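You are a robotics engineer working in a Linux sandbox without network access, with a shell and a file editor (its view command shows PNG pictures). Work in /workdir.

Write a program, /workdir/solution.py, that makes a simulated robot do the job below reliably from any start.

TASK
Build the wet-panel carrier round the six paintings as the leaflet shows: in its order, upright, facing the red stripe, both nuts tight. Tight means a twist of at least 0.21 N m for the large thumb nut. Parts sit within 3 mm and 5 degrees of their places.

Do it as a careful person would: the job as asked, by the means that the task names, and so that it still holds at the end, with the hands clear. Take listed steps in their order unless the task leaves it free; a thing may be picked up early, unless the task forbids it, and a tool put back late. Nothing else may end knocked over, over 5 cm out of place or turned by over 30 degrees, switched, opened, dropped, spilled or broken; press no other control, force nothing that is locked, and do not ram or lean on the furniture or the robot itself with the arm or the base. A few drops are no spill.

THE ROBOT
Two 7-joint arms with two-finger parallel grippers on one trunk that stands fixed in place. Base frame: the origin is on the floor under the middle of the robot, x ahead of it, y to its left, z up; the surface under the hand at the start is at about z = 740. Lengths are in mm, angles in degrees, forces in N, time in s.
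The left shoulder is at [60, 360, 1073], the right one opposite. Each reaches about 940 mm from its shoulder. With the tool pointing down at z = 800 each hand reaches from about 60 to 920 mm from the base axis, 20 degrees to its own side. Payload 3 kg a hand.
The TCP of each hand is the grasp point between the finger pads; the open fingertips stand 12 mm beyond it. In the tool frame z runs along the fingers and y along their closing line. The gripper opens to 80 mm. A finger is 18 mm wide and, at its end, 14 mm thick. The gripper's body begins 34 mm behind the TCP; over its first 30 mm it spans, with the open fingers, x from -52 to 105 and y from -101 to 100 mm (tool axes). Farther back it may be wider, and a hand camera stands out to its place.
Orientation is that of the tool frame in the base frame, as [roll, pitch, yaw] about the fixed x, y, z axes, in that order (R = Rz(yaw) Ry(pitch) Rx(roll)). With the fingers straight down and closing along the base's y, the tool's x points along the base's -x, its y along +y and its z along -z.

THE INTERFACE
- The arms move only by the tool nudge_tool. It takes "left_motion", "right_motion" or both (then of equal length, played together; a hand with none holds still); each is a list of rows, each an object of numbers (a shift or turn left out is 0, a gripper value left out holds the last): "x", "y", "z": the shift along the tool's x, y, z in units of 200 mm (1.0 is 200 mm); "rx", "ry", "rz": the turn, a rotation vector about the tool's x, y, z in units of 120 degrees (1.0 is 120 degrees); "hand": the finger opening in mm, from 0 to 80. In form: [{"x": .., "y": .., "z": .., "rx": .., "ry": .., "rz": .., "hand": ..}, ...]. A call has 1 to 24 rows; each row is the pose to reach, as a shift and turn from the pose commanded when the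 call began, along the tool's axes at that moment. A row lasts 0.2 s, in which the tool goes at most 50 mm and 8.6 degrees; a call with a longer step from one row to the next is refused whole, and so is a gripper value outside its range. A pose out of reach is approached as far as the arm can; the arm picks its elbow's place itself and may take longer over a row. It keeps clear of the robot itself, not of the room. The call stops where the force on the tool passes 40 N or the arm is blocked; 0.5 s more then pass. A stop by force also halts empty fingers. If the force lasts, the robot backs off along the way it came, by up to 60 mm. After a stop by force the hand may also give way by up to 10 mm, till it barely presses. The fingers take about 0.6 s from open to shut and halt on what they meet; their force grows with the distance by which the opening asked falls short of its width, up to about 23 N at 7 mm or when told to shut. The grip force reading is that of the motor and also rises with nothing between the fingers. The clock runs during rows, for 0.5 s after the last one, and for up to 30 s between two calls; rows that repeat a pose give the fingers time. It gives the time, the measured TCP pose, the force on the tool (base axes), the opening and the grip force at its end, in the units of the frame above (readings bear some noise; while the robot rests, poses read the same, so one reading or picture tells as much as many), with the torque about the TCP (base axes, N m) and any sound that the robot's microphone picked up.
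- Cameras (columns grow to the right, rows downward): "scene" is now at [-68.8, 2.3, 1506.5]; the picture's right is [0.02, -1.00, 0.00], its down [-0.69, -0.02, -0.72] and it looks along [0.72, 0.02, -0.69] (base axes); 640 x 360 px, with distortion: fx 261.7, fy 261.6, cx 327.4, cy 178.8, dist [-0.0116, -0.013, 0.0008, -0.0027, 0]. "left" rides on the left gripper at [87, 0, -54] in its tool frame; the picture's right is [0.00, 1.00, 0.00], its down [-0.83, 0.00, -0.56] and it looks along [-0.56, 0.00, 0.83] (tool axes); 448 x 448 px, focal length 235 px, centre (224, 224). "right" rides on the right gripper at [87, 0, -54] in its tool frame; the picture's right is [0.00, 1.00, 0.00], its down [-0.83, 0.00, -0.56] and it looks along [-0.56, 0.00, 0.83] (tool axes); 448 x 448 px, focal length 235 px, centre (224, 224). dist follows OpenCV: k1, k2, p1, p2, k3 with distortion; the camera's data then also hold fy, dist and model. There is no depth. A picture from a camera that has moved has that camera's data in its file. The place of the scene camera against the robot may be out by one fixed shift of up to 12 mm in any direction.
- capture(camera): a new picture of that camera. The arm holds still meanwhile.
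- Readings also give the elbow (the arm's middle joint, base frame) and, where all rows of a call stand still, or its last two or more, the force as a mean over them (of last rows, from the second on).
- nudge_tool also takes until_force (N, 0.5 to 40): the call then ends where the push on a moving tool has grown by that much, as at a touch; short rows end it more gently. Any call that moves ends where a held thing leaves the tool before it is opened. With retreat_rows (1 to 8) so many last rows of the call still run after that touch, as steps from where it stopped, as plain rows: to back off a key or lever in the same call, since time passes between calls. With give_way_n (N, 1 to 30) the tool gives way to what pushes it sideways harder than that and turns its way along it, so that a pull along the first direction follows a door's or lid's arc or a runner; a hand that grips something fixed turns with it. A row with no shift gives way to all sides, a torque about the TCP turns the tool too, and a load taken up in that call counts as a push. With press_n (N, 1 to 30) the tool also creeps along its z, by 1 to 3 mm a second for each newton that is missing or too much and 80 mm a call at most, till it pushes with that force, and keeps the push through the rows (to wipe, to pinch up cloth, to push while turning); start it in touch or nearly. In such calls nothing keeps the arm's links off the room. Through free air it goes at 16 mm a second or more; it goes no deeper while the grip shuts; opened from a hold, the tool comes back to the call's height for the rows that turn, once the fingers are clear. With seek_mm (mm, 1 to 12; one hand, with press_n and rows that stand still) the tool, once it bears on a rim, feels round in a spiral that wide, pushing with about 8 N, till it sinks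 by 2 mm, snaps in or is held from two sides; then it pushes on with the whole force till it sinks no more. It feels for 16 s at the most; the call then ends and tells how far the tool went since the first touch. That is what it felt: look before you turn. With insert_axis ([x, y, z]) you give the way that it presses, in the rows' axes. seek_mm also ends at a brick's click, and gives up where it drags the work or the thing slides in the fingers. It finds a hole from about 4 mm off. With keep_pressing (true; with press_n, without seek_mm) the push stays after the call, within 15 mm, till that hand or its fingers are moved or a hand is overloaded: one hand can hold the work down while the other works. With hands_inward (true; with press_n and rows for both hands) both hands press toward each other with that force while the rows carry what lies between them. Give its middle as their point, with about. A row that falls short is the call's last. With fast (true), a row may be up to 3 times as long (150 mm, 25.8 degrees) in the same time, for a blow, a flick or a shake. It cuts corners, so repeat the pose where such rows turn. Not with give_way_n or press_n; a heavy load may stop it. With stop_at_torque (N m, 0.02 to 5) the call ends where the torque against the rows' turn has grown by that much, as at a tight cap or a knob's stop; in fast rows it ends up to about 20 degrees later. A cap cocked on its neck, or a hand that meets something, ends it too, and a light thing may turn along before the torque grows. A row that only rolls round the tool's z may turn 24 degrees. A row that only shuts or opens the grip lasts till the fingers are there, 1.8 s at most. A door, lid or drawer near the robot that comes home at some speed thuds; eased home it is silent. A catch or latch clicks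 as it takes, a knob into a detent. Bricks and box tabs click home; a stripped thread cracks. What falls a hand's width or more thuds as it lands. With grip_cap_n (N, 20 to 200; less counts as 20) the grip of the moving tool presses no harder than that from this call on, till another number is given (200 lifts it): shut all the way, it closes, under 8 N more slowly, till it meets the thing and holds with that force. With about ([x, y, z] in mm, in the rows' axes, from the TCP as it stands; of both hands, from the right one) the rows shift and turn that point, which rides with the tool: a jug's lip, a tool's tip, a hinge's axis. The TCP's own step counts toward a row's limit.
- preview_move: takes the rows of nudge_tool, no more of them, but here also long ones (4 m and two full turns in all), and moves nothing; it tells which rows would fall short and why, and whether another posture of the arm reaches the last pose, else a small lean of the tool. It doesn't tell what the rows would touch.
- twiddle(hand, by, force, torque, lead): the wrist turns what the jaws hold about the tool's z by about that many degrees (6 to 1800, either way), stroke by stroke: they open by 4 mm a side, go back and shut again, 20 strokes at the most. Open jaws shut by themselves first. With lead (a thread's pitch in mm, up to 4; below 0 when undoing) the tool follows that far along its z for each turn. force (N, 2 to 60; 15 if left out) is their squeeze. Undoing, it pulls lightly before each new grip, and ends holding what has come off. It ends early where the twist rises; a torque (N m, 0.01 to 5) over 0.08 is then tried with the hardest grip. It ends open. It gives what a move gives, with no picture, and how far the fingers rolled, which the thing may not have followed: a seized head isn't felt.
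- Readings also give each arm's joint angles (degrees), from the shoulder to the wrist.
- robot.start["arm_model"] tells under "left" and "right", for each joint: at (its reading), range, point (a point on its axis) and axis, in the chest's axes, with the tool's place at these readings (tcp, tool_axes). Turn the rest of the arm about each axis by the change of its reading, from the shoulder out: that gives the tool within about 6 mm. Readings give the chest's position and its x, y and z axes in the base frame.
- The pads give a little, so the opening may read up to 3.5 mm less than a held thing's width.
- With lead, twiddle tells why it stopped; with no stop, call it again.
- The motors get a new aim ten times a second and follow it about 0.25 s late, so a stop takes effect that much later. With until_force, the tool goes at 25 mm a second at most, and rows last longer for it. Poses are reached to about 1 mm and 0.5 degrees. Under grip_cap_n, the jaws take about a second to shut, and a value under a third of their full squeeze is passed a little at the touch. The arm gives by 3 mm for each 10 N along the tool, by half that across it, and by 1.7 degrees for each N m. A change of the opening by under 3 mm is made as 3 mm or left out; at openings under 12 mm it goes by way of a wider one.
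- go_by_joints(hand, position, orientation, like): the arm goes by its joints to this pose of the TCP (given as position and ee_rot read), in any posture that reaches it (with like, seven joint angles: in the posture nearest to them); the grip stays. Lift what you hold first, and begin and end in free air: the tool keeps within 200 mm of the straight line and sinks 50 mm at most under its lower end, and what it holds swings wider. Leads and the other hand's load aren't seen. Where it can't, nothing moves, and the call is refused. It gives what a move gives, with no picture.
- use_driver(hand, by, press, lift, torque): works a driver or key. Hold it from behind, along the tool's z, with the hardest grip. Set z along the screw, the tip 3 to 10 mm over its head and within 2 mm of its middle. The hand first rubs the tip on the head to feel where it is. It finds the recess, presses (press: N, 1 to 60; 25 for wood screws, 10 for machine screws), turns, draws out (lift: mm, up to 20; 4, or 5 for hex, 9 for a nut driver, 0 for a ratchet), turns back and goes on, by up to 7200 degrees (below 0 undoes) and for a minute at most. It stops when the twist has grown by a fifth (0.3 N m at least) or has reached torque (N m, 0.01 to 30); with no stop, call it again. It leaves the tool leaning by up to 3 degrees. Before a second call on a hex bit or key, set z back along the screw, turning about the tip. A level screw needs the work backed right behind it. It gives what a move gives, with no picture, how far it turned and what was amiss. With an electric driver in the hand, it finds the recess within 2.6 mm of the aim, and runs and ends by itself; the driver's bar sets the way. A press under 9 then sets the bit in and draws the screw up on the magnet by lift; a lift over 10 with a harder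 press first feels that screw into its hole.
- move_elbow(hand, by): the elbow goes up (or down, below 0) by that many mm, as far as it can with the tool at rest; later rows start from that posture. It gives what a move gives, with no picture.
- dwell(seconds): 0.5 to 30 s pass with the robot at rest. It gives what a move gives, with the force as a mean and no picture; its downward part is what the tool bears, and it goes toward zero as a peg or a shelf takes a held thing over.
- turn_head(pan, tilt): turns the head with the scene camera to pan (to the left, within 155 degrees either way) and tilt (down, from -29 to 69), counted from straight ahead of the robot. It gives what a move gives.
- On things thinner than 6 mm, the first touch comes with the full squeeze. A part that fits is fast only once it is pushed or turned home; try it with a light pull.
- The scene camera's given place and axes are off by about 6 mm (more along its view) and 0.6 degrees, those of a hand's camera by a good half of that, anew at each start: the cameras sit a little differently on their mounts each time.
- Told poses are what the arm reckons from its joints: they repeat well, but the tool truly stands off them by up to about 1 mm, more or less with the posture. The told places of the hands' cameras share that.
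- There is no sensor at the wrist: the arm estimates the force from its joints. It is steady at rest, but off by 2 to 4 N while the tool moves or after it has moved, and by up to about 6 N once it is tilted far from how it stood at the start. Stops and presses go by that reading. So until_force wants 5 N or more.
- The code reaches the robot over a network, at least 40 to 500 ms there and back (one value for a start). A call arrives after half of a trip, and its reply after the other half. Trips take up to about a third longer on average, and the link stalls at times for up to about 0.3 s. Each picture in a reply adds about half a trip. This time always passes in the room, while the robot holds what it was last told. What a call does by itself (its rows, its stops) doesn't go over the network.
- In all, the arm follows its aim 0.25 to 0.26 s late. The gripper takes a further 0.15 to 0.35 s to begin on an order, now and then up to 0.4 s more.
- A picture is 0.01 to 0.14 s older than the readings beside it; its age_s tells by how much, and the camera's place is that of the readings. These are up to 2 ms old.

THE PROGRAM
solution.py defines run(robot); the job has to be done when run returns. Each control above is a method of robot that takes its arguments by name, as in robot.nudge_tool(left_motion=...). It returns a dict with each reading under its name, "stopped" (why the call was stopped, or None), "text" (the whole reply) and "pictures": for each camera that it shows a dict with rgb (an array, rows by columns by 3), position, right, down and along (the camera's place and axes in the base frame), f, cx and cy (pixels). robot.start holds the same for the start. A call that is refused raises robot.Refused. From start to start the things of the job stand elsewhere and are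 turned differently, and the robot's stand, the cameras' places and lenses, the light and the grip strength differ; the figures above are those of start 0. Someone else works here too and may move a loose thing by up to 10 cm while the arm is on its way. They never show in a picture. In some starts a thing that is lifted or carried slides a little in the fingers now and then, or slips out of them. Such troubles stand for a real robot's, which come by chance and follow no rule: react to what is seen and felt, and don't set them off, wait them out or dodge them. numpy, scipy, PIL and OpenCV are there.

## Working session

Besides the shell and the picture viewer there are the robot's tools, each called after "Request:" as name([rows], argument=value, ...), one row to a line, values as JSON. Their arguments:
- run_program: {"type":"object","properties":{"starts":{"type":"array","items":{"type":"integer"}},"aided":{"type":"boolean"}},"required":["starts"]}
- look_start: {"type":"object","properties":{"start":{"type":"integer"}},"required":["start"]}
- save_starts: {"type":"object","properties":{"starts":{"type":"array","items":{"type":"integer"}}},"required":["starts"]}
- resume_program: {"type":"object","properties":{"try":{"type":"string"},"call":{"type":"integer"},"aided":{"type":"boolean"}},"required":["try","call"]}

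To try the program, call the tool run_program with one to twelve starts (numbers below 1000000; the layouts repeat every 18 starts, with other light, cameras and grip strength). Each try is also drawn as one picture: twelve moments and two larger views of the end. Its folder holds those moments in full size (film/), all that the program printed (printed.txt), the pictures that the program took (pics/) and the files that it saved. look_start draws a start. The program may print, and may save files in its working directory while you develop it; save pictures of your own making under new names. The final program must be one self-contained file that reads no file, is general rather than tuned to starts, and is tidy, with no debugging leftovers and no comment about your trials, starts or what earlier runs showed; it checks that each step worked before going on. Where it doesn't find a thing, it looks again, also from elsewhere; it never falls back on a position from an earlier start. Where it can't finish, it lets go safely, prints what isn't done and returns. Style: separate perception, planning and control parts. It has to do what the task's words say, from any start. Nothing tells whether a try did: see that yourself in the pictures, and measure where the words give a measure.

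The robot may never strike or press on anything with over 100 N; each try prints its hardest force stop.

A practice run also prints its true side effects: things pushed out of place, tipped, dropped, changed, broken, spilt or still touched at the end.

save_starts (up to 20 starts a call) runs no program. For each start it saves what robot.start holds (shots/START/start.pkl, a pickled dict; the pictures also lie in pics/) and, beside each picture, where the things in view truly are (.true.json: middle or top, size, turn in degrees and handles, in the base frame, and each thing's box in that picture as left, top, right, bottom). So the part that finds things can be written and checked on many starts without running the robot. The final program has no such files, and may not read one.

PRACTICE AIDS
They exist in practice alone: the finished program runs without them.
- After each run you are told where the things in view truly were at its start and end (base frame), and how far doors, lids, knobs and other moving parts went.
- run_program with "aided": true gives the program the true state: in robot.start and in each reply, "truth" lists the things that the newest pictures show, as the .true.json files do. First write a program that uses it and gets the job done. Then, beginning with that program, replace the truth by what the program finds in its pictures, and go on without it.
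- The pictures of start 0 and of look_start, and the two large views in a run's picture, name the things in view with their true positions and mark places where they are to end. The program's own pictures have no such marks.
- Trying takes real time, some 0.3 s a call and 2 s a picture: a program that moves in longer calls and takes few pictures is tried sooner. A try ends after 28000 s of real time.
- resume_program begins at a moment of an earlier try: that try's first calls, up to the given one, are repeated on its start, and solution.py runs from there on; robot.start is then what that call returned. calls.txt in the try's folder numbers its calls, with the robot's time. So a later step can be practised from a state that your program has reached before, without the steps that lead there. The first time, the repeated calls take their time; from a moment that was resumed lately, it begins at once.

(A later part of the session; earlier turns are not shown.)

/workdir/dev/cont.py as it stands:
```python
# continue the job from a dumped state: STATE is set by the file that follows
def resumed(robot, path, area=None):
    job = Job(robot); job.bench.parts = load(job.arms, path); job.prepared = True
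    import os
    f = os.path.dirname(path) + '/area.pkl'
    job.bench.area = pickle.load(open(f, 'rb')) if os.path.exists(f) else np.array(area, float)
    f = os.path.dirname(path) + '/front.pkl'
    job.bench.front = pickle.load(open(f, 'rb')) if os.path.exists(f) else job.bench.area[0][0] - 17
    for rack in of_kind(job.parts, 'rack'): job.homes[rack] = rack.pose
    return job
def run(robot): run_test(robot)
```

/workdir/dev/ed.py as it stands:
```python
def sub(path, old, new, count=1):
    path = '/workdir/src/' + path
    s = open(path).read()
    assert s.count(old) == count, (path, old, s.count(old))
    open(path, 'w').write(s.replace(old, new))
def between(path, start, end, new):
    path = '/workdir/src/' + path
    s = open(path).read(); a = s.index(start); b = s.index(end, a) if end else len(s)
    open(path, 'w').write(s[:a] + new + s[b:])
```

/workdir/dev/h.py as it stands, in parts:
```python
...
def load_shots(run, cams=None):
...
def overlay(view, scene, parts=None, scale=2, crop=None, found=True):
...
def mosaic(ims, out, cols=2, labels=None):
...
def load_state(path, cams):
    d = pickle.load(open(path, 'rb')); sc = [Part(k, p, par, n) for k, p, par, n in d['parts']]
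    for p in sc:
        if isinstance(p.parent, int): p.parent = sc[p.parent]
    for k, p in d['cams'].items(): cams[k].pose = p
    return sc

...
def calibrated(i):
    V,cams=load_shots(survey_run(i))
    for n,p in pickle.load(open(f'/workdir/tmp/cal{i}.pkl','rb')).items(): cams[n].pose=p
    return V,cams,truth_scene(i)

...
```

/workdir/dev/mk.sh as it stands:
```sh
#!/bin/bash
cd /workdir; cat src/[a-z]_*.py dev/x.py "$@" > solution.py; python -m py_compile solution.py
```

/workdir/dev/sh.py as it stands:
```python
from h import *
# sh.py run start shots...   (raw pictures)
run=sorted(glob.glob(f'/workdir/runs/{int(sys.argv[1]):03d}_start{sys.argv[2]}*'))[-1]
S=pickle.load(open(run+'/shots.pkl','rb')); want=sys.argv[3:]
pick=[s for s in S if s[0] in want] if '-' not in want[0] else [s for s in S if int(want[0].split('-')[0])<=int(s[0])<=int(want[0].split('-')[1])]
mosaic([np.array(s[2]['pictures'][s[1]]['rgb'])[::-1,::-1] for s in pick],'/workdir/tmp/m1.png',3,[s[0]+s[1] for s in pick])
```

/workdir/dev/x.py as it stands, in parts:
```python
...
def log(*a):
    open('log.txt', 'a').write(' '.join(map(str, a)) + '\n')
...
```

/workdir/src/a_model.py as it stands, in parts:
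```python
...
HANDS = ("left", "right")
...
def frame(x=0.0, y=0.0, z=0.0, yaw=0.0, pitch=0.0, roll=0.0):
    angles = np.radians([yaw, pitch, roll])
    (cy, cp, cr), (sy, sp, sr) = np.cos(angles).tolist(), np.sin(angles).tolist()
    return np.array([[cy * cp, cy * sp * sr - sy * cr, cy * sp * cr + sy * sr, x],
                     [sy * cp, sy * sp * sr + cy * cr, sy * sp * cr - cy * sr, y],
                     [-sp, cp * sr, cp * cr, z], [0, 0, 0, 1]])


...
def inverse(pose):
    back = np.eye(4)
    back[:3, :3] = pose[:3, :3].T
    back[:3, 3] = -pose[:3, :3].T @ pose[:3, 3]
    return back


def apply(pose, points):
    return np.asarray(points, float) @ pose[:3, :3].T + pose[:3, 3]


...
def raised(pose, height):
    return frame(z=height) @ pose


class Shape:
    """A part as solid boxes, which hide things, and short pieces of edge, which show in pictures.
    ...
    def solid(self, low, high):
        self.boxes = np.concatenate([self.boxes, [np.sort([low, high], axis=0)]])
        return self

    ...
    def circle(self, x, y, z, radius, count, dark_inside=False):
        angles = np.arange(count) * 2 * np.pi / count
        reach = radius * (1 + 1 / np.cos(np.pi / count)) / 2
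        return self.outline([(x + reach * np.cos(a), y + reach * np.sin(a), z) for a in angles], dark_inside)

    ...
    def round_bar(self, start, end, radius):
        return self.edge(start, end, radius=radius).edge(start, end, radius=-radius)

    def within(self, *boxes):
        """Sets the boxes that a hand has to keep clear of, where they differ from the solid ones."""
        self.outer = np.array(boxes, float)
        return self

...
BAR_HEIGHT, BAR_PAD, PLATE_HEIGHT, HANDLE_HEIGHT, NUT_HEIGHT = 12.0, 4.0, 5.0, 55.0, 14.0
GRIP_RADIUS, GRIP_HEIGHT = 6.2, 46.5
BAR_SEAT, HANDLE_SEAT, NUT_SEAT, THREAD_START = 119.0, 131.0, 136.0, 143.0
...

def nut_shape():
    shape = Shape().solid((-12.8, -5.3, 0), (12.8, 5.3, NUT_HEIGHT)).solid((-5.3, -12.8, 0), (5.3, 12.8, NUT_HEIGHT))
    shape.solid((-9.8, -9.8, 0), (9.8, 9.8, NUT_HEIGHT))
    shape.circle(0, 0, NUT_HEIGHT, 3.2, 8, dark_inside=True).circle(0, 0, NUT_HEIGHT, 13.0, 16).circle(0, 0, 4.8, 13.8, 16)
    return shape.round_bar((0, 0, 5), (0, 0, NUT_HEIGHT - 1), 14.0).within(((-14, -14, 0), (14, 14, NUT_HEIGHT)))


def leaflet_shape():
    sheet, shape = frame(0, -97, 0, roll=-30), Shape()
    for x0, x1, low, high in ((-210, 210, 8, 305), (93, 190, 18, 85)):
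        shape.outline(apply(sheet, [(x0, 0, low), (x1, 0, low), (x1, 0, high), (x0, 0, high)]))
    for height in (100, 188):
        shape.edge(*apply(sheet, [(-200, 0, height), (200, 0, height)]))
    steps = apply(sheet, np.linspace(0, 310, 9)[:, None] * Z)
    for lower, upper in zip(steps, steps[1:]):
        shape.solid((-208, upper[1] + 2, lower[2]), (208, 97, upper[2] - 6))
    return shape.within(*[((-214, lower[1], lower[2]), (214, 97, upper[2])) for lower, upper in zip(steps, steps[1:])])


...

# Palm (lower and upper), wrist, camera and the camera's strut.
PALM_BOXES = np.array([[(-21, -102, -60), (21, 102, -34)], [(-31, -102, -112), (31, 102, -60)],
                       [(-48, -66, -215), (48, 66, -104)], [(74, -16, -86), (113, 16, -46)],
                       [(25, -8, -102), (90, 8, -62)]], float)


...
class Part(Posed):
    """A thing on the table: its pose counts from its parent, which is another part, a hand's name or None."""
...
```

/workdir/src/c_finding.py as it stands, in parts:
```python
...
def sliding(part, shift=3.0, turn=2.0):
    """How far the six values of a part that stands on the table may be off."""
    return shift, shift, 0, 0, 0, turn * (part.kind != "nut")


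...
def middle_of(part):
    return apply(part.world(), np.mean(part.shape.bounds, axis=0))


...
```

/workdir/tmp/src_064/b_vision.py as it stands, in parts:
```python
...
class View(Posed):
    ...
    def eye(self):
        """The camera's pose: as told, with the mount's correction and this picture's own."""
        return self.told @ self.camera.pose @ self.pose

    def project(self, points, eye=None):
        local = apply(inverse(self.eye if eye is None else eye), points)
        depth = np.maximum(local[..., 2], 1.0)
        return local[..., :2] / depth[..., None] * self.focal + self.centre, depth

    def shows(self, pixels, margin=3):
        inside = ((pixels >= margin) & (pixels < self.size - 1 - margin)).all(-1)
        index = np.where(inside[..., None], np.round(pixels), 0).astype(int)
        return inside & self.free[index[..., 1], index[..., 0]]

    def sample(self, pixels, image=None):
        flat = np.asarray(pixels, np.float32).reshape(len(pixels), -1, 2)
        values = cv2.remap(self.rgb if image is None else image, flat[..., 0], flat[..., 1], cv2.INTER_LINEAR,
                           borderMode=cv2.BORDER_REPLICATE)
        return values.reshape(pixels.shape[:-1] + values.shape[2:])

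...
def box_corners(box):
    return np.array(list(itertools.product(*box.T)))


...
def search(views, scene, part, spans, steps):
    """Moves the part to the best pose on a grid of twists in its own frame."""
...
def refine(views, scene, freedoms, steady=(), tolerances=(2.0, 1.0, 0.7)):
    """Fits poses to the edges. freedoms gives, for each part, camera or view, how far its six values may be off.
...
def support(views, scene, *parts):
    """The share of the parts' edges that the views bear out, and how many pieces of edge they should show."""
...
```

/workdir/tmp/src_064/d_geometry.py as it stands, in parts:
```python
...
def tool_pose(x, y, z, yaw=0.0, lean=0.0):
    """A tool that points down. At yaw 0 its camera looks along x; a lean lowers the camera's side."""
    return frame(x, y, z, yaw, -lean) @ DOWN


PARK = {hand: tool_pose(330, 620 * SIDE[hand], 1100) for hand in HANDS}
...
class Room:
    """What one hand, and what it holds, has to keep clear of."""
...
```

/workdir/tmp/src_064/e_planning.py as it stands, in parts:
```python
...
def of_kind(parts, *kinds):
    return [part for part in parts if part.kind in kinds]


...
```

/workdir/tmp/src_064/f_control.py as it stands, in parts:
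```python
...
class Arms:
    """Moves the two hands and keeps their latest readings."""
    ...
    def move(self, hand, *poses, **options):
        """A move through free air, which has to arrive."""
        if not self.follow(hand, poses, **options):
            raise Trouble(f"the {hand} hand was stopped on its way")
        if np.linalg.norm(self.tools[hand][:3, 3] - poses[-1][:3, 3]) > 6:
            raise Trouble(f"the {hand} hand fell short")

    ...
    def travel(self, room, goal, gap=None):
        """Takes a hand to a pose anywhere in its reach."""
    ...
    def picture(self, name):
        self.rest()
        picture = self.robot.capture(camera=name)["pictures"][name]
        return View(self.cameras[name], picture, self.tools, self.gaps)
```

Request:
resume_program(try="064_start200", call=365, aided=true)

```text
start 200: the program ran to its end; ended at 865 s after 22 calls; force stops 0; side effects: none; picture: runs/065_start200/film.png
truly, at the start (base frame, mm): carrier floor middle [723.0, 98.0, 816.0], turned -75.0 degrees; grooved end wall middle [749.0, 513.0, 805.0], turned -84.0 degrees; plywood guard middle [646.0, 388.0, 763.0], turned -96.0 degrees; grooved end wall middle [795.0, -314.0, 805.0], turned 79.0 degrees; plywood guard middle [651.0, -197.0, 763.0], turned -64.0 degrees; landscape painting middle [741.0, -153.0, 795.0], turned -64.0 degrees; landscape painting middle [686.0, 384.0, 795.0], turned -96.0 degrees; landscape painting middle [795.0, -127.0, 795.0], turned -64.0 degrees; landscape painting middle [805.0, 371.0, 795.0], turned -96.0 degrees; landscape painting middle [687.0, -179.0, 795.0], turned -64.0 degrees; landscape painting middle [745.0, 377.0, 795.0], turned -96.0 degrees; clamping bar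 middle [561.0, 181.0, 746.0], turned -96.0 degrees; carrying handle middle [536.0, 543.0, 767.0], turned 96.0 degrees; large thumb nut middle [514.0, 10.0, 747.0], turned 165.0 degrees; large thumb nut middle [647.0, -348.0, 747.0], turned 27.0 degrees; slotted drying block middle [726.0, 379.0, 750.0], turned -96.0 degrees
truly, at the end (base frame, mm): carrier floor middle [663.0, 73.0, 816.0], turned -99.0 degrees; grooved end wall middle [652.0, 8.0, 810.0], turned 82.0 degrees; plywood guard middle [646.0, 388.0, 763.0], turned -96.0 degrees; grooved end wall middle [479.0, 97.0, 748.0], turned 179.0 degrees; plywood guard middle [651.0, -197.0, 763.0], turned -64.0 degrees; landscape painting middle [741.0, -153.0, 795.0], turned -64.0 degrees; landscape painting middle [686.0, 384.0, 795.0], turned -96.0 degrees; landscape painting middle [795.0, -127.0, 795.0], turned -64.0 degrees; landscape painting middle [805.0, 371.0, 795.0], turned -96.0 degrees; landscape painting middle [687.0, -179.0, 795.0], turned -64.0 degrees; landscape painting middle [745.0, 377.0, 795.0], turned -96.0 degrees; clamping bar middle [566.0, 265.0, 746.0], turned 180.0 degrees; carrying handle middle [536.0, 543.0, 767.0], turned 96.0 degrees; large thumb nut middle [514.0, 10.0, 747.0], turned 165.0 degrees; large thumb nut middle [647.0, -348.0, 747.0], turned 27.0 degrees; slotted drying block middle [726.0, 379.0, 750.0], turned -96.0 degrees
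```

```bash
cd /workdir/dev; cut -c1-210 ../runs/065_start200/log.txt | grep -v "^      " | sed 's/{.until_force.: 15.0}//' ; python sh.py 65 200 1-30
```

```text
  #2 capture left shot 0
  #3 nudge l 2  [411.7, 193.4, 747.7] [-90.1, -0.1, -160.1] F [4.2, 5.5, 0.5] M [0.11, -0.02, -1.08] gap 28.6 q [  -7   47    0  143  103   92 -100] t 837.6 
   rest [4.2, 5.4, 0.5] [0.12, 0.01, -1.05]
  #5 nudge l 3  [413.7, 188.8, 747.7] [-90.1, -0.1, -160.1] F [3.4, 5.6, 0.4] M [0.14, 0.03, -1.09] gap 28.6 q [  -7   47    1  143  104   92 -100] t 840.8 
   rest [3.4, 5.7, 0.4] [0.15, 0.05, -1.11]
  #7 nudge l 2  [415.1, 183.5, 747.9] [-90.1, -0.1, -160.1] F [4.3, 5.6, 0.7] M [0.1, -0.03, -1.18] gap 28.6 q [  -6   47    2  143  104   91 -100] t 843.9 
   rest [4.2, 5.6, 0.7] [0.09, -0.01, -1.17]
  #9 nudge l 2  [417.0, 179.7, 747.9] [-90.1, -0.1, -159.9] F [2.8, 6.3, 0.9] M [0.03, 0.06, -1.0] gap 28.6 q [  -6   47    2  143  105   91 -100] t 846.9 
   rest [2.9, 6.4, 1.0] [0.04, 0.05, -1.02]
  #12 capture left shot 1
  #13 nudge l 3  [417.4, 175.8, 747.6] [-90.2, -0.1, -159.6] F [-0.1, 8.2, 2.0] M [0.15, 0.09, -0.69] gap 28.6 q [  -6   47    2  143  106   91 -100] t 852.4 
   rest [-0.1, 8.1, 1.8] [0.1, 0.09, -0.7]
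  #15 nudge l 3  [418.0, 172.0, 747.8] [-90.4, -0.2, -159.1] F [-3.5, 10.1, 2.9] M [0.34, 0.12, -0.46] gap 28.6 q [  -6   47    3  143  107   91 -100] t 855.5 
   rest [-3.3, 10.0, 2.7] [0.32, 0.12, -0.46]
  #18 capture left shot 2
  #19 nudge l 4  [418.4, 167.9, 747.1] [-90.2, -0.2, -158.8] F [3.7, 5.1, 1.4] M [0.15, 0.2, -0.94] gap 28.6 q [  -6   47    4  143  108   91 -101] t 861.2 stopped in row 4 (left hand): the
   rest [4.3, 4.8, 1.0] [0.13, 0.21, -0.97]
  #22 capture left shot 3
```

View /workdir/tmp/m1.png

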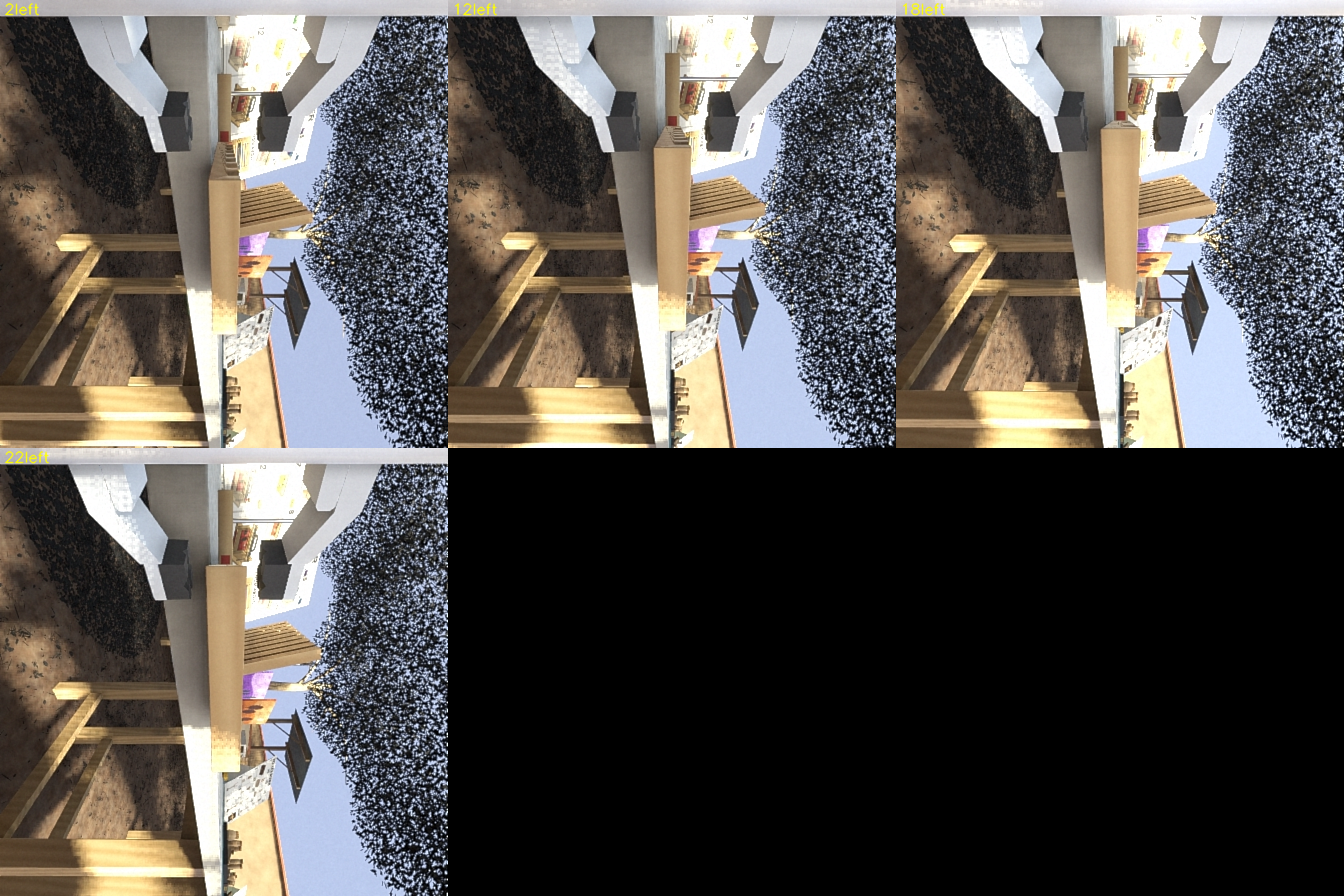

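```bash
cd /workdir/dev; cat > e71.py <<'E'
def test(robot):
    a = Arms(robot)
    for h in HANDS: a.move(h, raised(a.tools[h], 1100 - a.tools[h][2, 3]), PARK[h])
    room = lambda h: Room(h, [], a.tools, a.gaps)
    a.travel(room('right'), tool_pose(560, -330, 1150, 90, 40))
    for yaw in (0, -90, -45):
        a.travel(room('left'), tool_pose(560, -20, 1060, yaw + 0, 0) if yaw == 0 else tool_pose(560, 0, 1060, yaw + 180, 0), 40)
        a.picture('right')
E
./mk.sh dev/y.py dev/cont.py dev/e71.py
```

```text
(no output)
```

Request:
run_program(starts=[3], aided=true)

```text
start 3: the program ran to its end; ended at 31 s after 16 calls; force stops 0; side effects: none; picture: runs/066_start3/film.png
truly, at the start (base frame, mm): carrier floor middle [631.0, 11.0, 816.0], turned 9.0 degrees; grooved end wall middle [589.0, 406.0, 805.0], turned -77.0 degrees; plywood guard middle [553.0, 224.0, 763.0], turned -81.0 degrees; grooved end wall middle [513.0, -439.0, 805.0], turned 66.0 degrees; plywood guard middle [567.0, -238.0, 763.0], turned -81.0 degrees; landscape painting middle [666.0, -222.0, 795.0], turned -81.0 degrees; landscape painting middle [593.0, 230.0, 795.0], turned -81.0 degrees; landscape painting middle [725.0, -213.0, 795.0], turned -81.0 degrees; landscape painting middle [712.0, 248.0, 795.0], turned -81.0 degrees; landscape painting middle [607.0, -232.0, 795.0], turned -81.0 degrees; landscape painting middle [652.0, 239.0, 795.0], turned -81.0 degrees; clamping bar middle [433.0, -4.0, 746.0], turned -92.0 degrees; carrying handle middle [471.0, 300.0, 767.0], turned 88.0 degrees; large thumb nut middle [508.0, -143.0, 747.0], turned 0.0 degrees; large thumb nut middle [629.0, -510.0, 747.0], turned 38.0 degrees; slotted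 drying block middle [633.0, 236.0, 750.0], turned -81.0 degrees
truly, at the end (base frame, mm): carrier floor middle [631.0, 11.0, 816.0], turned 9.0 degrees; grooved end wall middle [589.0, 406.0, 805.0], turned -77.0 degrees; plywood guard middle [553.0, 224.0, 763.0], turned -81.0 degrees; grooved end wall middle [513.0, -439.0, 805.0], turned 66.0 degrees; plywood guard middle [567.0, -238.0, 763.0], turned -81.0 degrees; landscape painting middle [666.0, -222.0, 795.0], turned -81.0 degrees; landscape painting middle [593.0, 230.0, 795.0], turned -81.0 degrees; landscape painting middle [725.0, -213.0, 795.0], turned -81.0 degrees; landscape painting middle [712.0, 248.0, 795.0], turned -81.0 degrees; landscape painting middle [607.0, -232.0, 795.0], turned -81.0 degrees; landscape painting middle [652.0, 239.0, 795.0], turned -81.0 degrees; clamping bar middle [433.0, -4.0, 746.0], turned -92.0 degrees; carrying handle middle [471.0, 300.0, 767.0], turned 88.0 degrees; large thumb nut middle [508.0, -143.0, 747.0], turned 0.0 degrees; slotted drying block middle [646.0, -225.0, 750.0], turned -81.0 degrees; slotted drying block middle [633.0, 236.0, 750.0], turned -81.0 degrees
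```

```bash
cd /workdir/dev; cat > t131.py <<'E'
from h import *
V,cams=load_shots('/workdir/runs/066_start3'); ims=[]
for v in V:
    k=2.4; im=cv2.resize(np.clip(v.rgb,0,255).astype(np.uint8),None,fx=k,fy=k,interpolation=cv2.INTER_CUBIC); raw=im.copy()
    T=v.tools['left']
    for b in list(PALM_BOXES)+[np.array([(-52,-1,-64),(-51,1,-34.)])]:
        P=(v.project(apply(T,box_corners(b)))[0]+.5)*k-.5
        for i,j in itertools.combinations(range(8),2):
            if bin(i^j).count('1')==1: cv2.line(im,tuple(P[i].astype(int).tolist()),tuple(P[j].astype(int).tolist()),(255,0,0) if b[0,0]==-52 else (0,255,0),1,cv2.LINE_AA)
    c=((v.project(apply(T,[(0,0,-90)]))[0][0])*k).astype(int); c=np.clip(c,250,int(448*k)-250)
    ims.append(im[c[1]-250:c[1]+250,c[0]-230:c[0]+230][::-1,::-1])
mosaic(ims,'/workdir/tmp/m1.png',3)
E
python t131.py
```

```text
(no output)
```

View /workdir/tmp/m1.png

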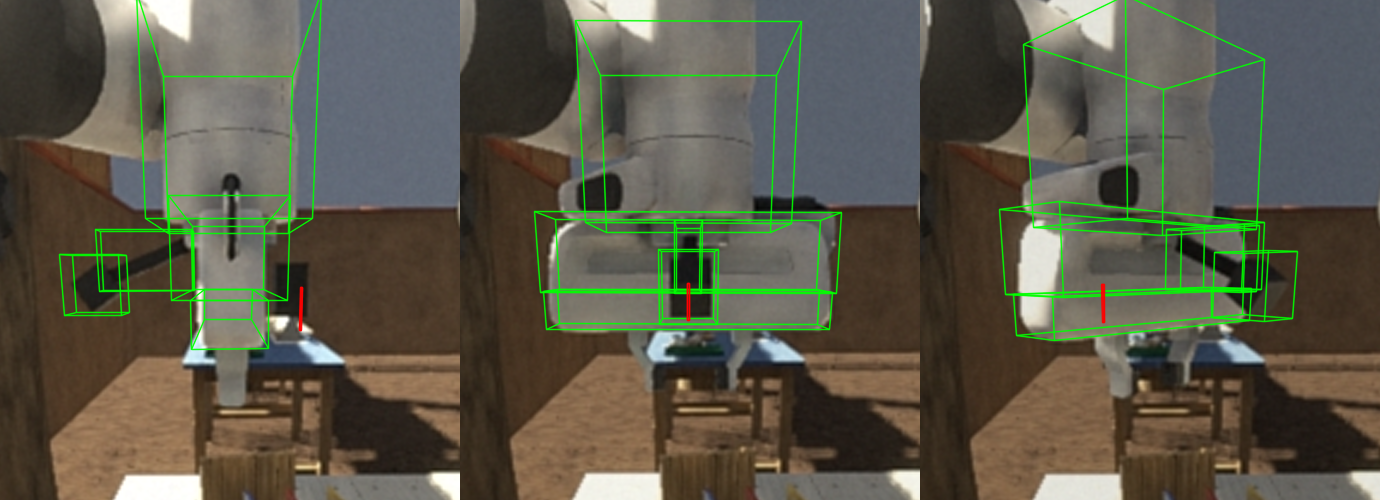

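```bash
cd /workdir/dev; cat > e71.py <<'E'
def test(robot):
    a = Arms(robot)
    for h in HANDS: a.move(h, raised(a.tools[h], 1100 - a.tools[h][2, 3]), PARK[h])
    room = lambda h: Room(h, [], a.tools, a.gaps)
    a.travel(room('right'), tool_pose(560, -300, 1150, 90, 40))
    for yaw in (0, -45, -90):
        a.travel(room('left'), tool_pose(560, 0, 1060, yaw, 0), 40)
        a.picture('right')
E
./mk.sh dev/y.py dev/cont.py dev/e71.py; sed -i 's/066_start3/067_start3/' t131.py
```

```text
(no output)
```

Request:
run_program(starts=[3], aided=true)

```text
start 3: the program ran to its end; ended at 25 s after 16 calls; force stops 0; side effects: none; picture: runs/067_start3/film.png
truly, at the start (base frame, mm): carrier floor middle [631.0, 11.0, 816.0], turned 9.0 degrees; grooved end wall middle [589.0, 406.0, 805.0], turned -77.0 degrees; plywood guard middle [553.0, 224.0, 763.0], turned -81.0 degrees; grooved end wall middle [513.0, -439.0, 805.0], turned 66.0 degrees; plywood guard middle [567.0, -238.0, 763.0], turned -81.0 degrees; landscape painting middle [666.0, -222.0, 795.0], turned -81.0 degrees; landscape painting middle [593.0, 230.0, 795.0], turned -81.0 degrees; landscape painting middle [725.0, -213.0, 795.0], turned -81.0 degrees; landscape painting middle [712.0, 248.0, 795.0], turned -81.0 degrees; landscape painting middle [607.0, -232.0, 795.0], turned -81.0 degrees; landscape painting middle [652.0, 239.0, 795.0], turned -81.0 degrees; clamping bar middle [433.0, -4.0, 746.0], turned -92.0 degrees; carrying handle middle [471.0, 300.0, 767.0], turned 88.0 degrees; large thumb nut middle [508.0, -143.0, 747.0], turned 0.0 degrees; large thumb nut middle [629.0, -510.0, 747.0], turned 38.0 degrees; slotted drying block middle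 [633.0, 236.0, 750.0], turned -81.0 degrees
truly, at the end (base frame, mm): carrier floor middle [631.0, 11.0, 816.0], turned 9.0 degrees; grooved end wall middle [589.0, 406.0, 805.0], turned -77.0 degrees; plywood guard middle [553.0, 224.0, 763.0], turned -81.0 degrees; grooved end wall middle [513.0, -439.0, 805.0], turned 66.0 degrees; plywood guard middle [567.0, -238.0, 763.0], turned -81.0 degrees; landscape painting middle [666.0, -222.0, 795.0], turned -81.0 degrees; landscape painting middle [593.0, 230.0, 795.0], turned -81.0 degrees; landscape painting middle [725.0, -213.0, 795.0], turned -81.0 degrees; landscape painting middle [712.0, 248.0, 795.0], turned -81.0 degrees; landscape painting middle [607.0, -232.0, 795.0], turned -81.0 degrees; landscape painting middle [652.0, 239.0, 795.0], turned -81.0 degrees; clamping bar middle [433.0, -4.0, 746.0], turned -92.0 degrees; carrying handle middle [471.0, 300.0, 767.0], turned 88.0 degrees; large thumb nut middle [508.0, -143.0, 747.0], turned 0.0 degrees; slotted drying block middle [646.0, -225.0, 750.0], turned -81.0 degrees; slotted drying block middle [633.0, 236.0, 750.0], turned -81.0 degrees
```

```bash
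cd /workdir/dev; python t131.py
```

```text
(no output)
```

View /workdir/tmp/m1.png

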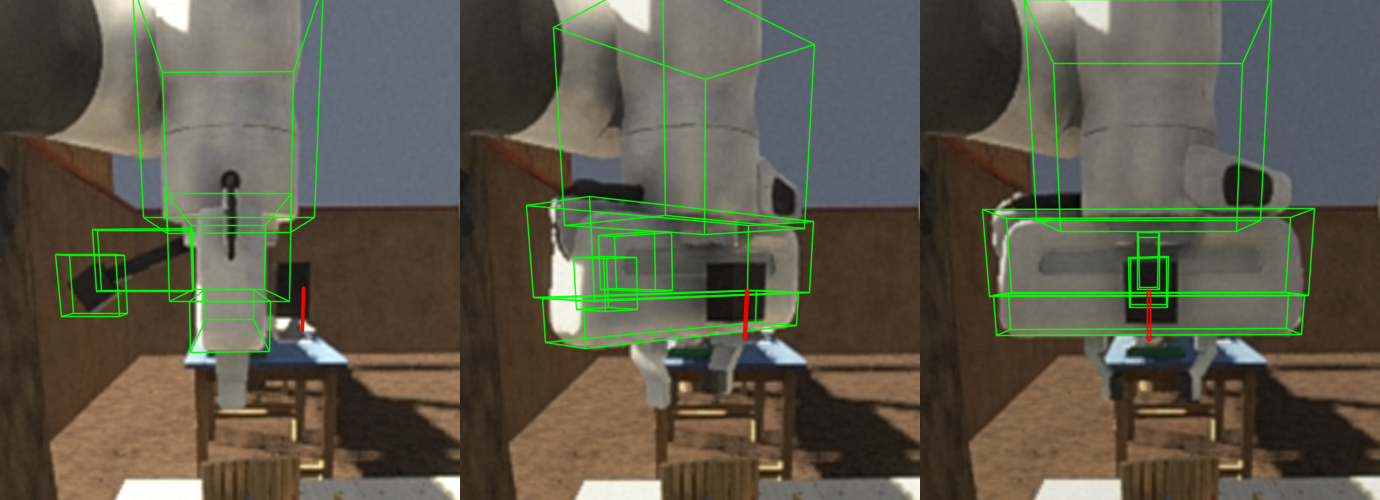

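```bash
cd /workdir/dev; cat ../tmp/t70.txt | cut -c1-150; cat ed.py; cat t115.py; grep -n "PALM_BOXES" ../src/*.py | cut -c1-140; cat > t132.py <<'E'
from h import *
# handle seen close, for the posts
import re
R='/workdir/runs/064_start199'; V,cams=load_shots(R); L=open(R+'/log.txt').read().split('\n')
tags=[]
for i,l in enumerate(L):
    if l.startswith('N sight handle') or l.startswith('N confirm handle') or l.startswith('N nutmiss'):
        tags.append(next(re.match(r'  #(\d+) capture',m).group(1) for m in L[i::-1] if 'capture' in m))
mosaic([np.clip(v.rgb,0,255).astype(np.uint8)[::-1,::-1] for v in V if v.tag in tags][:3],'/workdir/tmp/m1.png',3)
E
python t132.py
```

```text
033_start0 [] worst 2.2 48s flo 0.84 rac 0.75 rac 0.67 han 0.78 bar 0.83 sta 0.82 sta 0.76 nut 0.76 nut 0.72 lea 0.57 [array([0.4 , 0.55], dtype=float
033_start1 [] worst 1.8 35s flo 0.84 rac 0.77 rac 0.74 han 0.87 bar 0.89 sta 0.80 sta 0.79 nut 0.78 nut 0.73 lea 0.81 [array([0.47, 0.72], dtype=float
033_start2 [] worst 1.6 38s flo 0.74 rac 0.75 rac 0.73 han 0.84 bar 0.82 sta 0.74 sta 0.65 nut 0.79 nut 0.78 lea 0.80 [array([0.11, 0.47], dtype=float
033_start3 [] worst 1.2 43s flo 0.89 rac 0.71 rac 0.70 han 0.77 bar 0.61 sta 0.79 sta 0.68 nut 0.72 nut 0.72 lea 0.65 [array([0.36, 0.84], dtype=float
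033_start4 [] worst 1.5 34s flo 0.80 rac 0.75 rac 0.70 han 0.86 bar 0.90 sta 0.80 sta 0.77 nut 0.77 nut 0.73 lea 0.73 [array([0.31, 0.73], dtype=float
033_start5 [] worst 1.1 35s flo 0.84 rac 0.77 rac 0.69 han 0.76 bar 0.85 sta 0.79 sta 0.68 nut 0.78 nut 0.77 lea 0.79 [array([0.32, 0.69], dtype=float
033_start6 [] worst 1.4 35s flo 0.84 rac 0.71 rac 0.70 han 0.83 bar 0.82 sta 0.81 sta 0.77 nut 0.74 nut 0.74 lea 0.68 [array([0.37, 0.65], dtype=float
033_start7 [] worst 1.6 44s flo 0.86 rac 0.75 rac 0.72 han 0.82 bar 0.90 sta 0.77 sta 0.70 nut 0.78 nut 0.74 lea 0.49 [array([0.35, 0.77], dtype=float
033_start8 [] worst 2.0 34s flo 0.86 rac 0.74 rac 0.70 han 0.81 bar 0.84 sta 0.76 sta 0.68 nut 0.75 nut 0.74 lea 0.77 [array([0.33, 0.67], dtype=float
034_start10 [] worst 0.7 34s flo 0.79 rac 0.72 rac 0.71 han 0.74 bar 0.89 sta 0.75 sta 0.73 nut 0.75 nut 0.74 lea 0.81 [array([0.2 , 0.56], dtype=floa
034_start11 [] worst 2.0 46s flo 0.79 rac 0.69 rac 0.63 han 0.77 bar 0.89 sta 0.71 sta 0.67 nut 0.74 nut 0.74 lea 0.52 [array([0.36, 0.32], dtype=floa
034_start12 [] worst 1.0 37s flo 0.91 rac 0.76 rac 0.72 han 0.86 bar 0.85 sta 0.81 sta 0.71 nut 0.79 nut 0.75 lea 0.81 [array([0.33, 0.76], dtype=floa
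034_start13 [] worst 1.3 36s flo 0.92 rac 0.80 rac 0.79 han 0.87 bar 0.83 sta 0.87 sta 0.76 nut 0.79 nut 0.74 lea 0.84 [array([0.37, 0.68], dtype=floa
034_start14 [] worst 1.1 38s flo 0.92 rac 0.81 rac 0.77 han 0.91 bar 0.89 sta 0.82 sta 0.81 nut 0.82 nut 0.76 lea 0.83 [array([0.43, 0.82], dtype=floa
034_start15 [] worst 1.8 35s flo 0.90 rac 0.76 rac 0.67 han 0.86 bar 0.88 sta 0.76 sta 0.67 nut 0.79 nut 0.75 lea 0.64 [array([0.36, 0.81], dtype=floa
034_start16 [] worst 2.3 37s flo 0.91 rac 0.82 rac 0.72 han 0.79 bar 0.86 sta 0.78 sta 0.70 nut 0.79 nut 0.76 lea 0.76 [array([0.41, 0.69], dtype=floa
034_start17 [] worst 1.4 35s flo 0.73 rac 0.78 rac 0.66 han 0.83 bar 0.88 sta 0.83 sta 0.77 nut 0.81 nut 0.79 lea 0.69 [array([0.22, 0.42], dtype=floa
034_start9 [] worst 2.3 34s flo 0.79 rac 0.79 rac 0.74 han 0.82 bar 0.78 sta 0.85 sta 0.78 nut 0.77 nut 0.77 lea 0.79 [array([0.41, 0.61], dtype=float
def sub(path, old, new, count=1):
    path = '/workdir/src/' + path
    s = open(path).read()
    assert s.count(old) == count, (path, old, s.count(old))
    open(path, 'w').write(s.replace(old, new))
def between(path, start, end, new):
    path = '/workdir/src/' + path
    s = open(path).read(); a = s.index(start); b = s.index(end, a) if end else len(s)
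    open(path, 'w').write(s[:a] + new + s[b:])
from h import *
import time
for i in map(int,sys.argv[1:]):
    sc=scene(i); area=pickle.load(open(f'../tmp/area{i}.pkl','rb')); t=time.time(); DEBUG.clear()
    ch=preparation(sc,area); fl=floor_of(sc); t1=time.time()-t; msg=[]
    for c in ch: c.part.pose=c.goal
    while True:
        left,places=next(open_steps(sc),([],[]))
        if not left: break
        c=next_choice(sc,left,places)
        if c.hand is None: msg.append('FAIL '+c.part.name); break
        if c.part.kind=='nut':
            T=c.seat@c.grip.pose; msg.append('%s c%.1f g%d a%d'%(c.hand[0],c.cost,c.grip.cost,abs(wrap(yaw_of(T)-(0 if T[0,3]<0 else 180)))))
        c.part.parent,c.part.pose=fl,c.seat
    print(i,'t%.0f'%t1,''.join(c.part.name[0] for c in ch),np.round([*fl.pose[:2,3],yaw_of(fl.pose)]).astype(int),msg,flush=True)
../src/a_model.py:282:PALM_BOXES = np.array([[(-21, -102, -60), (21, 102, -34)], [(-31, -102, -112), (31, 102, -60)],
../src/b_vision.py:84:    solids += [(view.tools[hand], np.concatenate([finger_boxes(view.gaps[hand]), PALM_BOXES]))
../src/d_geometry.py:187:        self.neighbour = Solids([(pose, finger_boxes(gaps[second])), (pose, PALM_BOXES)] + arm_boxes(second, pose)
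../src/d_geometry.py:192:        placed = [(pose, finger_boxes(self.gap if gap is None else gap)), (pose, PALM_BOXES)]
../src/e_planning.py:165:            boxes += [(taking, PALM_BOXES), (taking, finger_boxes(HANDLING[choice.part.kind].opening))]
../src/e_planning.py:415:            if Solids([(tool, PALM_BOXES)]).lowest() > 5 - high:
```

View /workdir/tmp/m1.png

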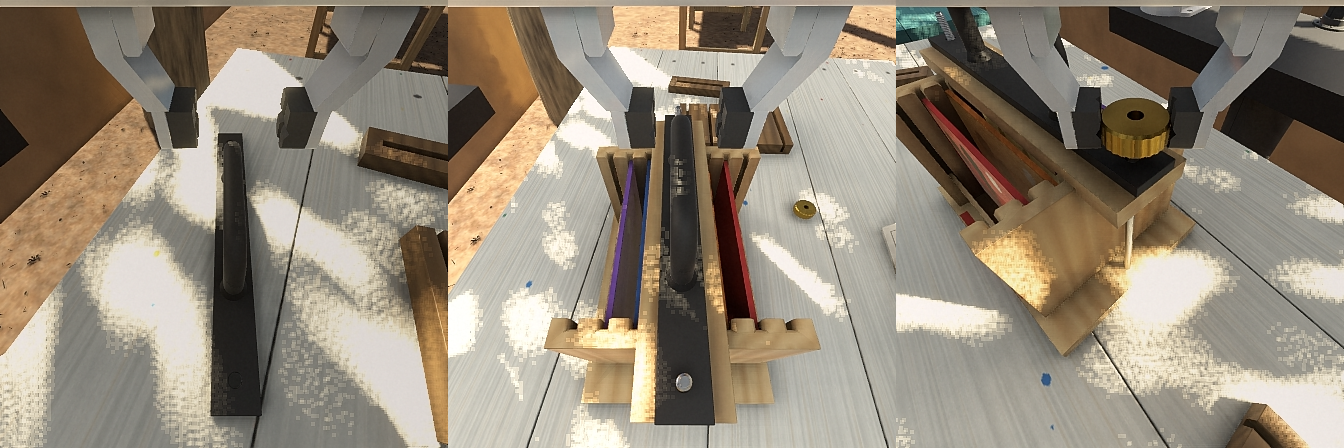

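```bash
cd /workdir/dev; cat > t133.py <<'E'
from h import *
C=[]
for i in range(18):
    V,cams,sc=calibrated(i); p=of_kind(sc,'handle')[0]
    for v in V:
        e=apply(inverse(p.pose),v.eye[:3,3]); d=np.linalg.norm(e)
        if v.camera.name!='scene' and v.shows(v.project(middle_of(p)[None])[0],60)[0]: C.append((abs(e[1])/d/d,i,v,sc,p))
ims=[]
for _,i,v,sc,p in sorted(C,key=lambda c:-c[0])[:3]:
    refine([v],sc,{p:sliding(p)})
    # rectify onto the handle's own plane
    xs,zs=np.meshgrid(np.arange(-80,80,.25),np.arange(62,-6,-.25)); P=apply(p.pose,np.stack([xs,0*xs,zs],-1))
    im=np.clip(255*(v.sample(v.project(P)[0])/255)**.6,0,255).astype(np.uint8)
    for x in (-57,-44,44,57): im[:,int((x+80)*4)]=(0,255,0)
    for z in (5,25,40.3,52.7): im[int((62-z)*4)]=(255,0,0)
    ims.append(im)
mosaic(ims,'/workdir/tmp/m1.png',2)
E
python t133.py
```

```text
(no output)
```

View /workdir/tmp/m1.png

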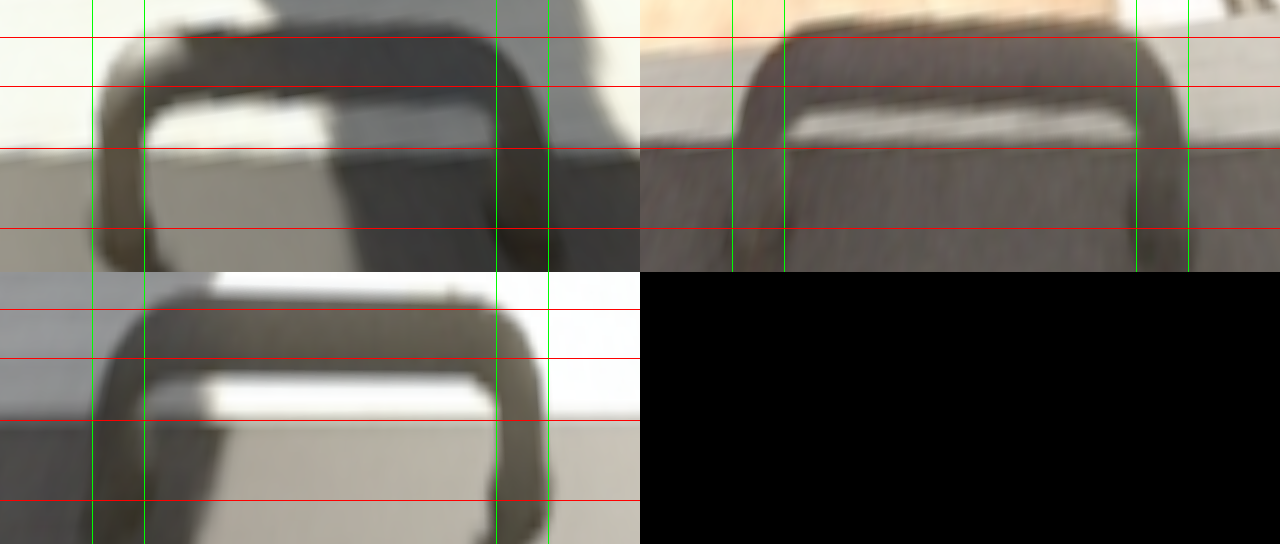

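```bash
cd /workdir; cp -r src tmp/src_067; cd dev; python t115.py $(seq 0 17) > ../tmp/t115_old.txt 2>&1 &
cd /workdir/dev; sleep 3; python - <<'E'
from ed import *
sub('a_model.py','''# Palm (lower and upper), wrist, camera and the camera's strut.
PALM_BOXES = np.array([[(-21, -102, -60), (21, 102, -34)], [(-31, -102, -112), (31, 102, -60)],
                       [(-48, -66, -215), (48, 66, -104)], [(74, -16, -86), (113, 16, -46)],
                       [(25, -8, -102), (90, 8, -62)]], float)
''','''# Palm (lower and upper), wrist, camera (lower and upper), the camera's strut and the block on the far side from it.
PALM_BOXES = np.array([[(-21, -102, -60), (21, 102, -34)], [(-31, -102, -112), (31, 102, -60)],
                       [(-48, -66, -215), (48, 66, -104)], [(74, -16, -60), (105, 16, -46)], [(74, -16, -86), (113, 16, -60)],
                       [(25, -8, -102), (90, 8, -62)], [(-53, -18, -86), (-28, 18, -43)]], float)
''')
between('a_model.py','def nut_shape():','def leaflet_shape():','''def nut_shape():
    """A knurled disc on a collar."""
    shape = Shape().solid((-5, -5, 0), (5, 5, NUT_COLLAR))
    for x, y in ((12.8, 5.3), (9.8, 9.8), (5.3, 12.8)):
        shape.solid((-x, -y, NUT_COLLAR), (x, y, NUT_HEIGHT))
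    shape.circle(0, 0, NUT_HEIGHT, 3.2, 8, dark_inside=True).circle(0, 0, NUT_HEIGHT, 13.0, 16).circle(0, 0, 4.8, 13.8, 16)
    shape.circle(0, 0, 0, 3.2, 8, dark_inside=True).circle(0, 0, 0, 7.0, 12)
    return shape.round_bar((0, 0, 5), (0, 0, NUT_HEIGHT - 1), 14.0).within(((-14, -14, 0), (14, 14, NUT_HEIGHT)))


''')
sub('a_model.py','GRIP_RADIUS, GRIP_HEIGHT = 6.2, 46.5','GRIP_RADIUS, GRIP_HEIGHT, NUT_COLLAR = 6.2, 46.5, 4.0')
E
cat > t134.py <<'E'
from h import *
# the nut's two attitudes in the looks before the grip, and the in-hand fits
import re
for R in sys.argv[1:]:
    R='/workdir/runs/'+R; V,cams=load_shots(R); L=open(R+'/log.txt').read().split('\n'); out=[]
    for i,l in enumerate(L):
        if l.startswith('N sight nut'):
            tag=next(re.match(r'  #(\d+) capture',m).group(1) for m in L[i::-1] if 'capture' in m)
            st=next(m.split()[2] for m in L[i::-1] if m.startswith('=== dump')); sc=load_state(f'{R}/{st}.pkl',cams)
            v=next(v for v in V if v.tag==tag); T=[t for t in v.truth or [] if 'nut' in t['name']]
            if not T: continue
            t=min(T,key=lambda t:np.linalg.norm(np.array(t['centre'])-v.tools[v.camera.name][:3,3]))
            n=min(of_kind(sc,'nut'),key=lambda p:np.linalg.norm(middle_of(p)-t['centre'])); n.parent=None; res=[]
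            for roll in (0,180):
                n.pose=frame(*t['centre'],roll=roll)@frame(z=-7); search([v],sc,n,sliding(n,4,1),(.7,.7,1,1,1,1)); refine([v],sc,{n:(2,2,1,0,0,0)})
                res.append('%.2f/%.0f'%support([v],sc,n))
            out.append('t%d %s %s'%(t['tilt'],*res))
    print(R[-12:],' | '.join(out),flush=True)
E
python t134.py 064_start196 064_start199 064_start201 064_start202 064_start203 064_start204 064_start206 064_start207 064_start188 064_start192
```

```text
064_start196 t0 0.82/21 0.39/24 | t0 0.86/21 0.42/28 | t180 0.77/22 0.76/26 | t180 0.76/21 0.72/24 | t180 0.67/22 0.70/26Traceback (most recent call last):
  File "/workdir/dev/t134.py", line 9, in <module>
    st=next(m.split()[2] for m in L[i::-1] if m.startswith('=== dump')); sc=load_state(f'{R}/{st}.pkl',cams)
StopIteration
```

```bash
cd /workdir/dev; cat > t135.py <<'E'
from h import *
R='/workdir/runs/064_start196'; V,cams=load_shots(R); sc=load_state(R+'/c586.pkl',cams); ims=[]
for tag in ('592','598','826','832','941','947'):
    v=next(v for v in V if v.tag==tag); T=[t for t in v.truth or [] if 'nut' in t['name']]
    t=min(T,key=lambda t:np.linalg.norm(np.array(t['centre'])-v.tools[v.camera.name][:3,3]))
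    n=Part('nut',frame(*t['centre'],roll=180)@frame(z=-7)); search([v],[n],n,sliding(n,4,1),(.7,.7,1,1,1,1)); refine([v],[n],{n:(2,2,1,0,0,0)})
    print(tag,support([v],[n],n),middle_of(n)-t['centre'])
    c=447-v.project(middle_of(n)[None])[0][0].astype(int); r=45
    ims.append(overlay(v,[n],scale=4,crop=(c[0]-r,c[1]-r,c[0]+r,c[1]+r)))
mosaic(ims,'/workdir/tmp/m1.png',3)
E
python t135.py
```

```text
592 (np.float64(0.7598007204027408), np.float64(26.041533997132767)) [-1.24 -0.54  0.11]
598 (np.float64(0.8661543886383615), np.float64(18.504020792493375)) [-1.89 -1.07  0.35]
826 (np.float64(0.6619775109019175), np.float64(26.89038051277137)) [ 0.15  0.4  -0.73]
832 (np.float64(0.6424129483100948), np.float64(19.30486679202083)) [ 1.15 -0.25 -0.03]
941 (np.float64(0.6973758710304012), np.float64(25.86987712441705)) [-0.23  0.1   0.52]
947 (np.float64(0.8476072270781306), np.float64(21.8527630040433)) [-0.63  0.52  0.87]
```

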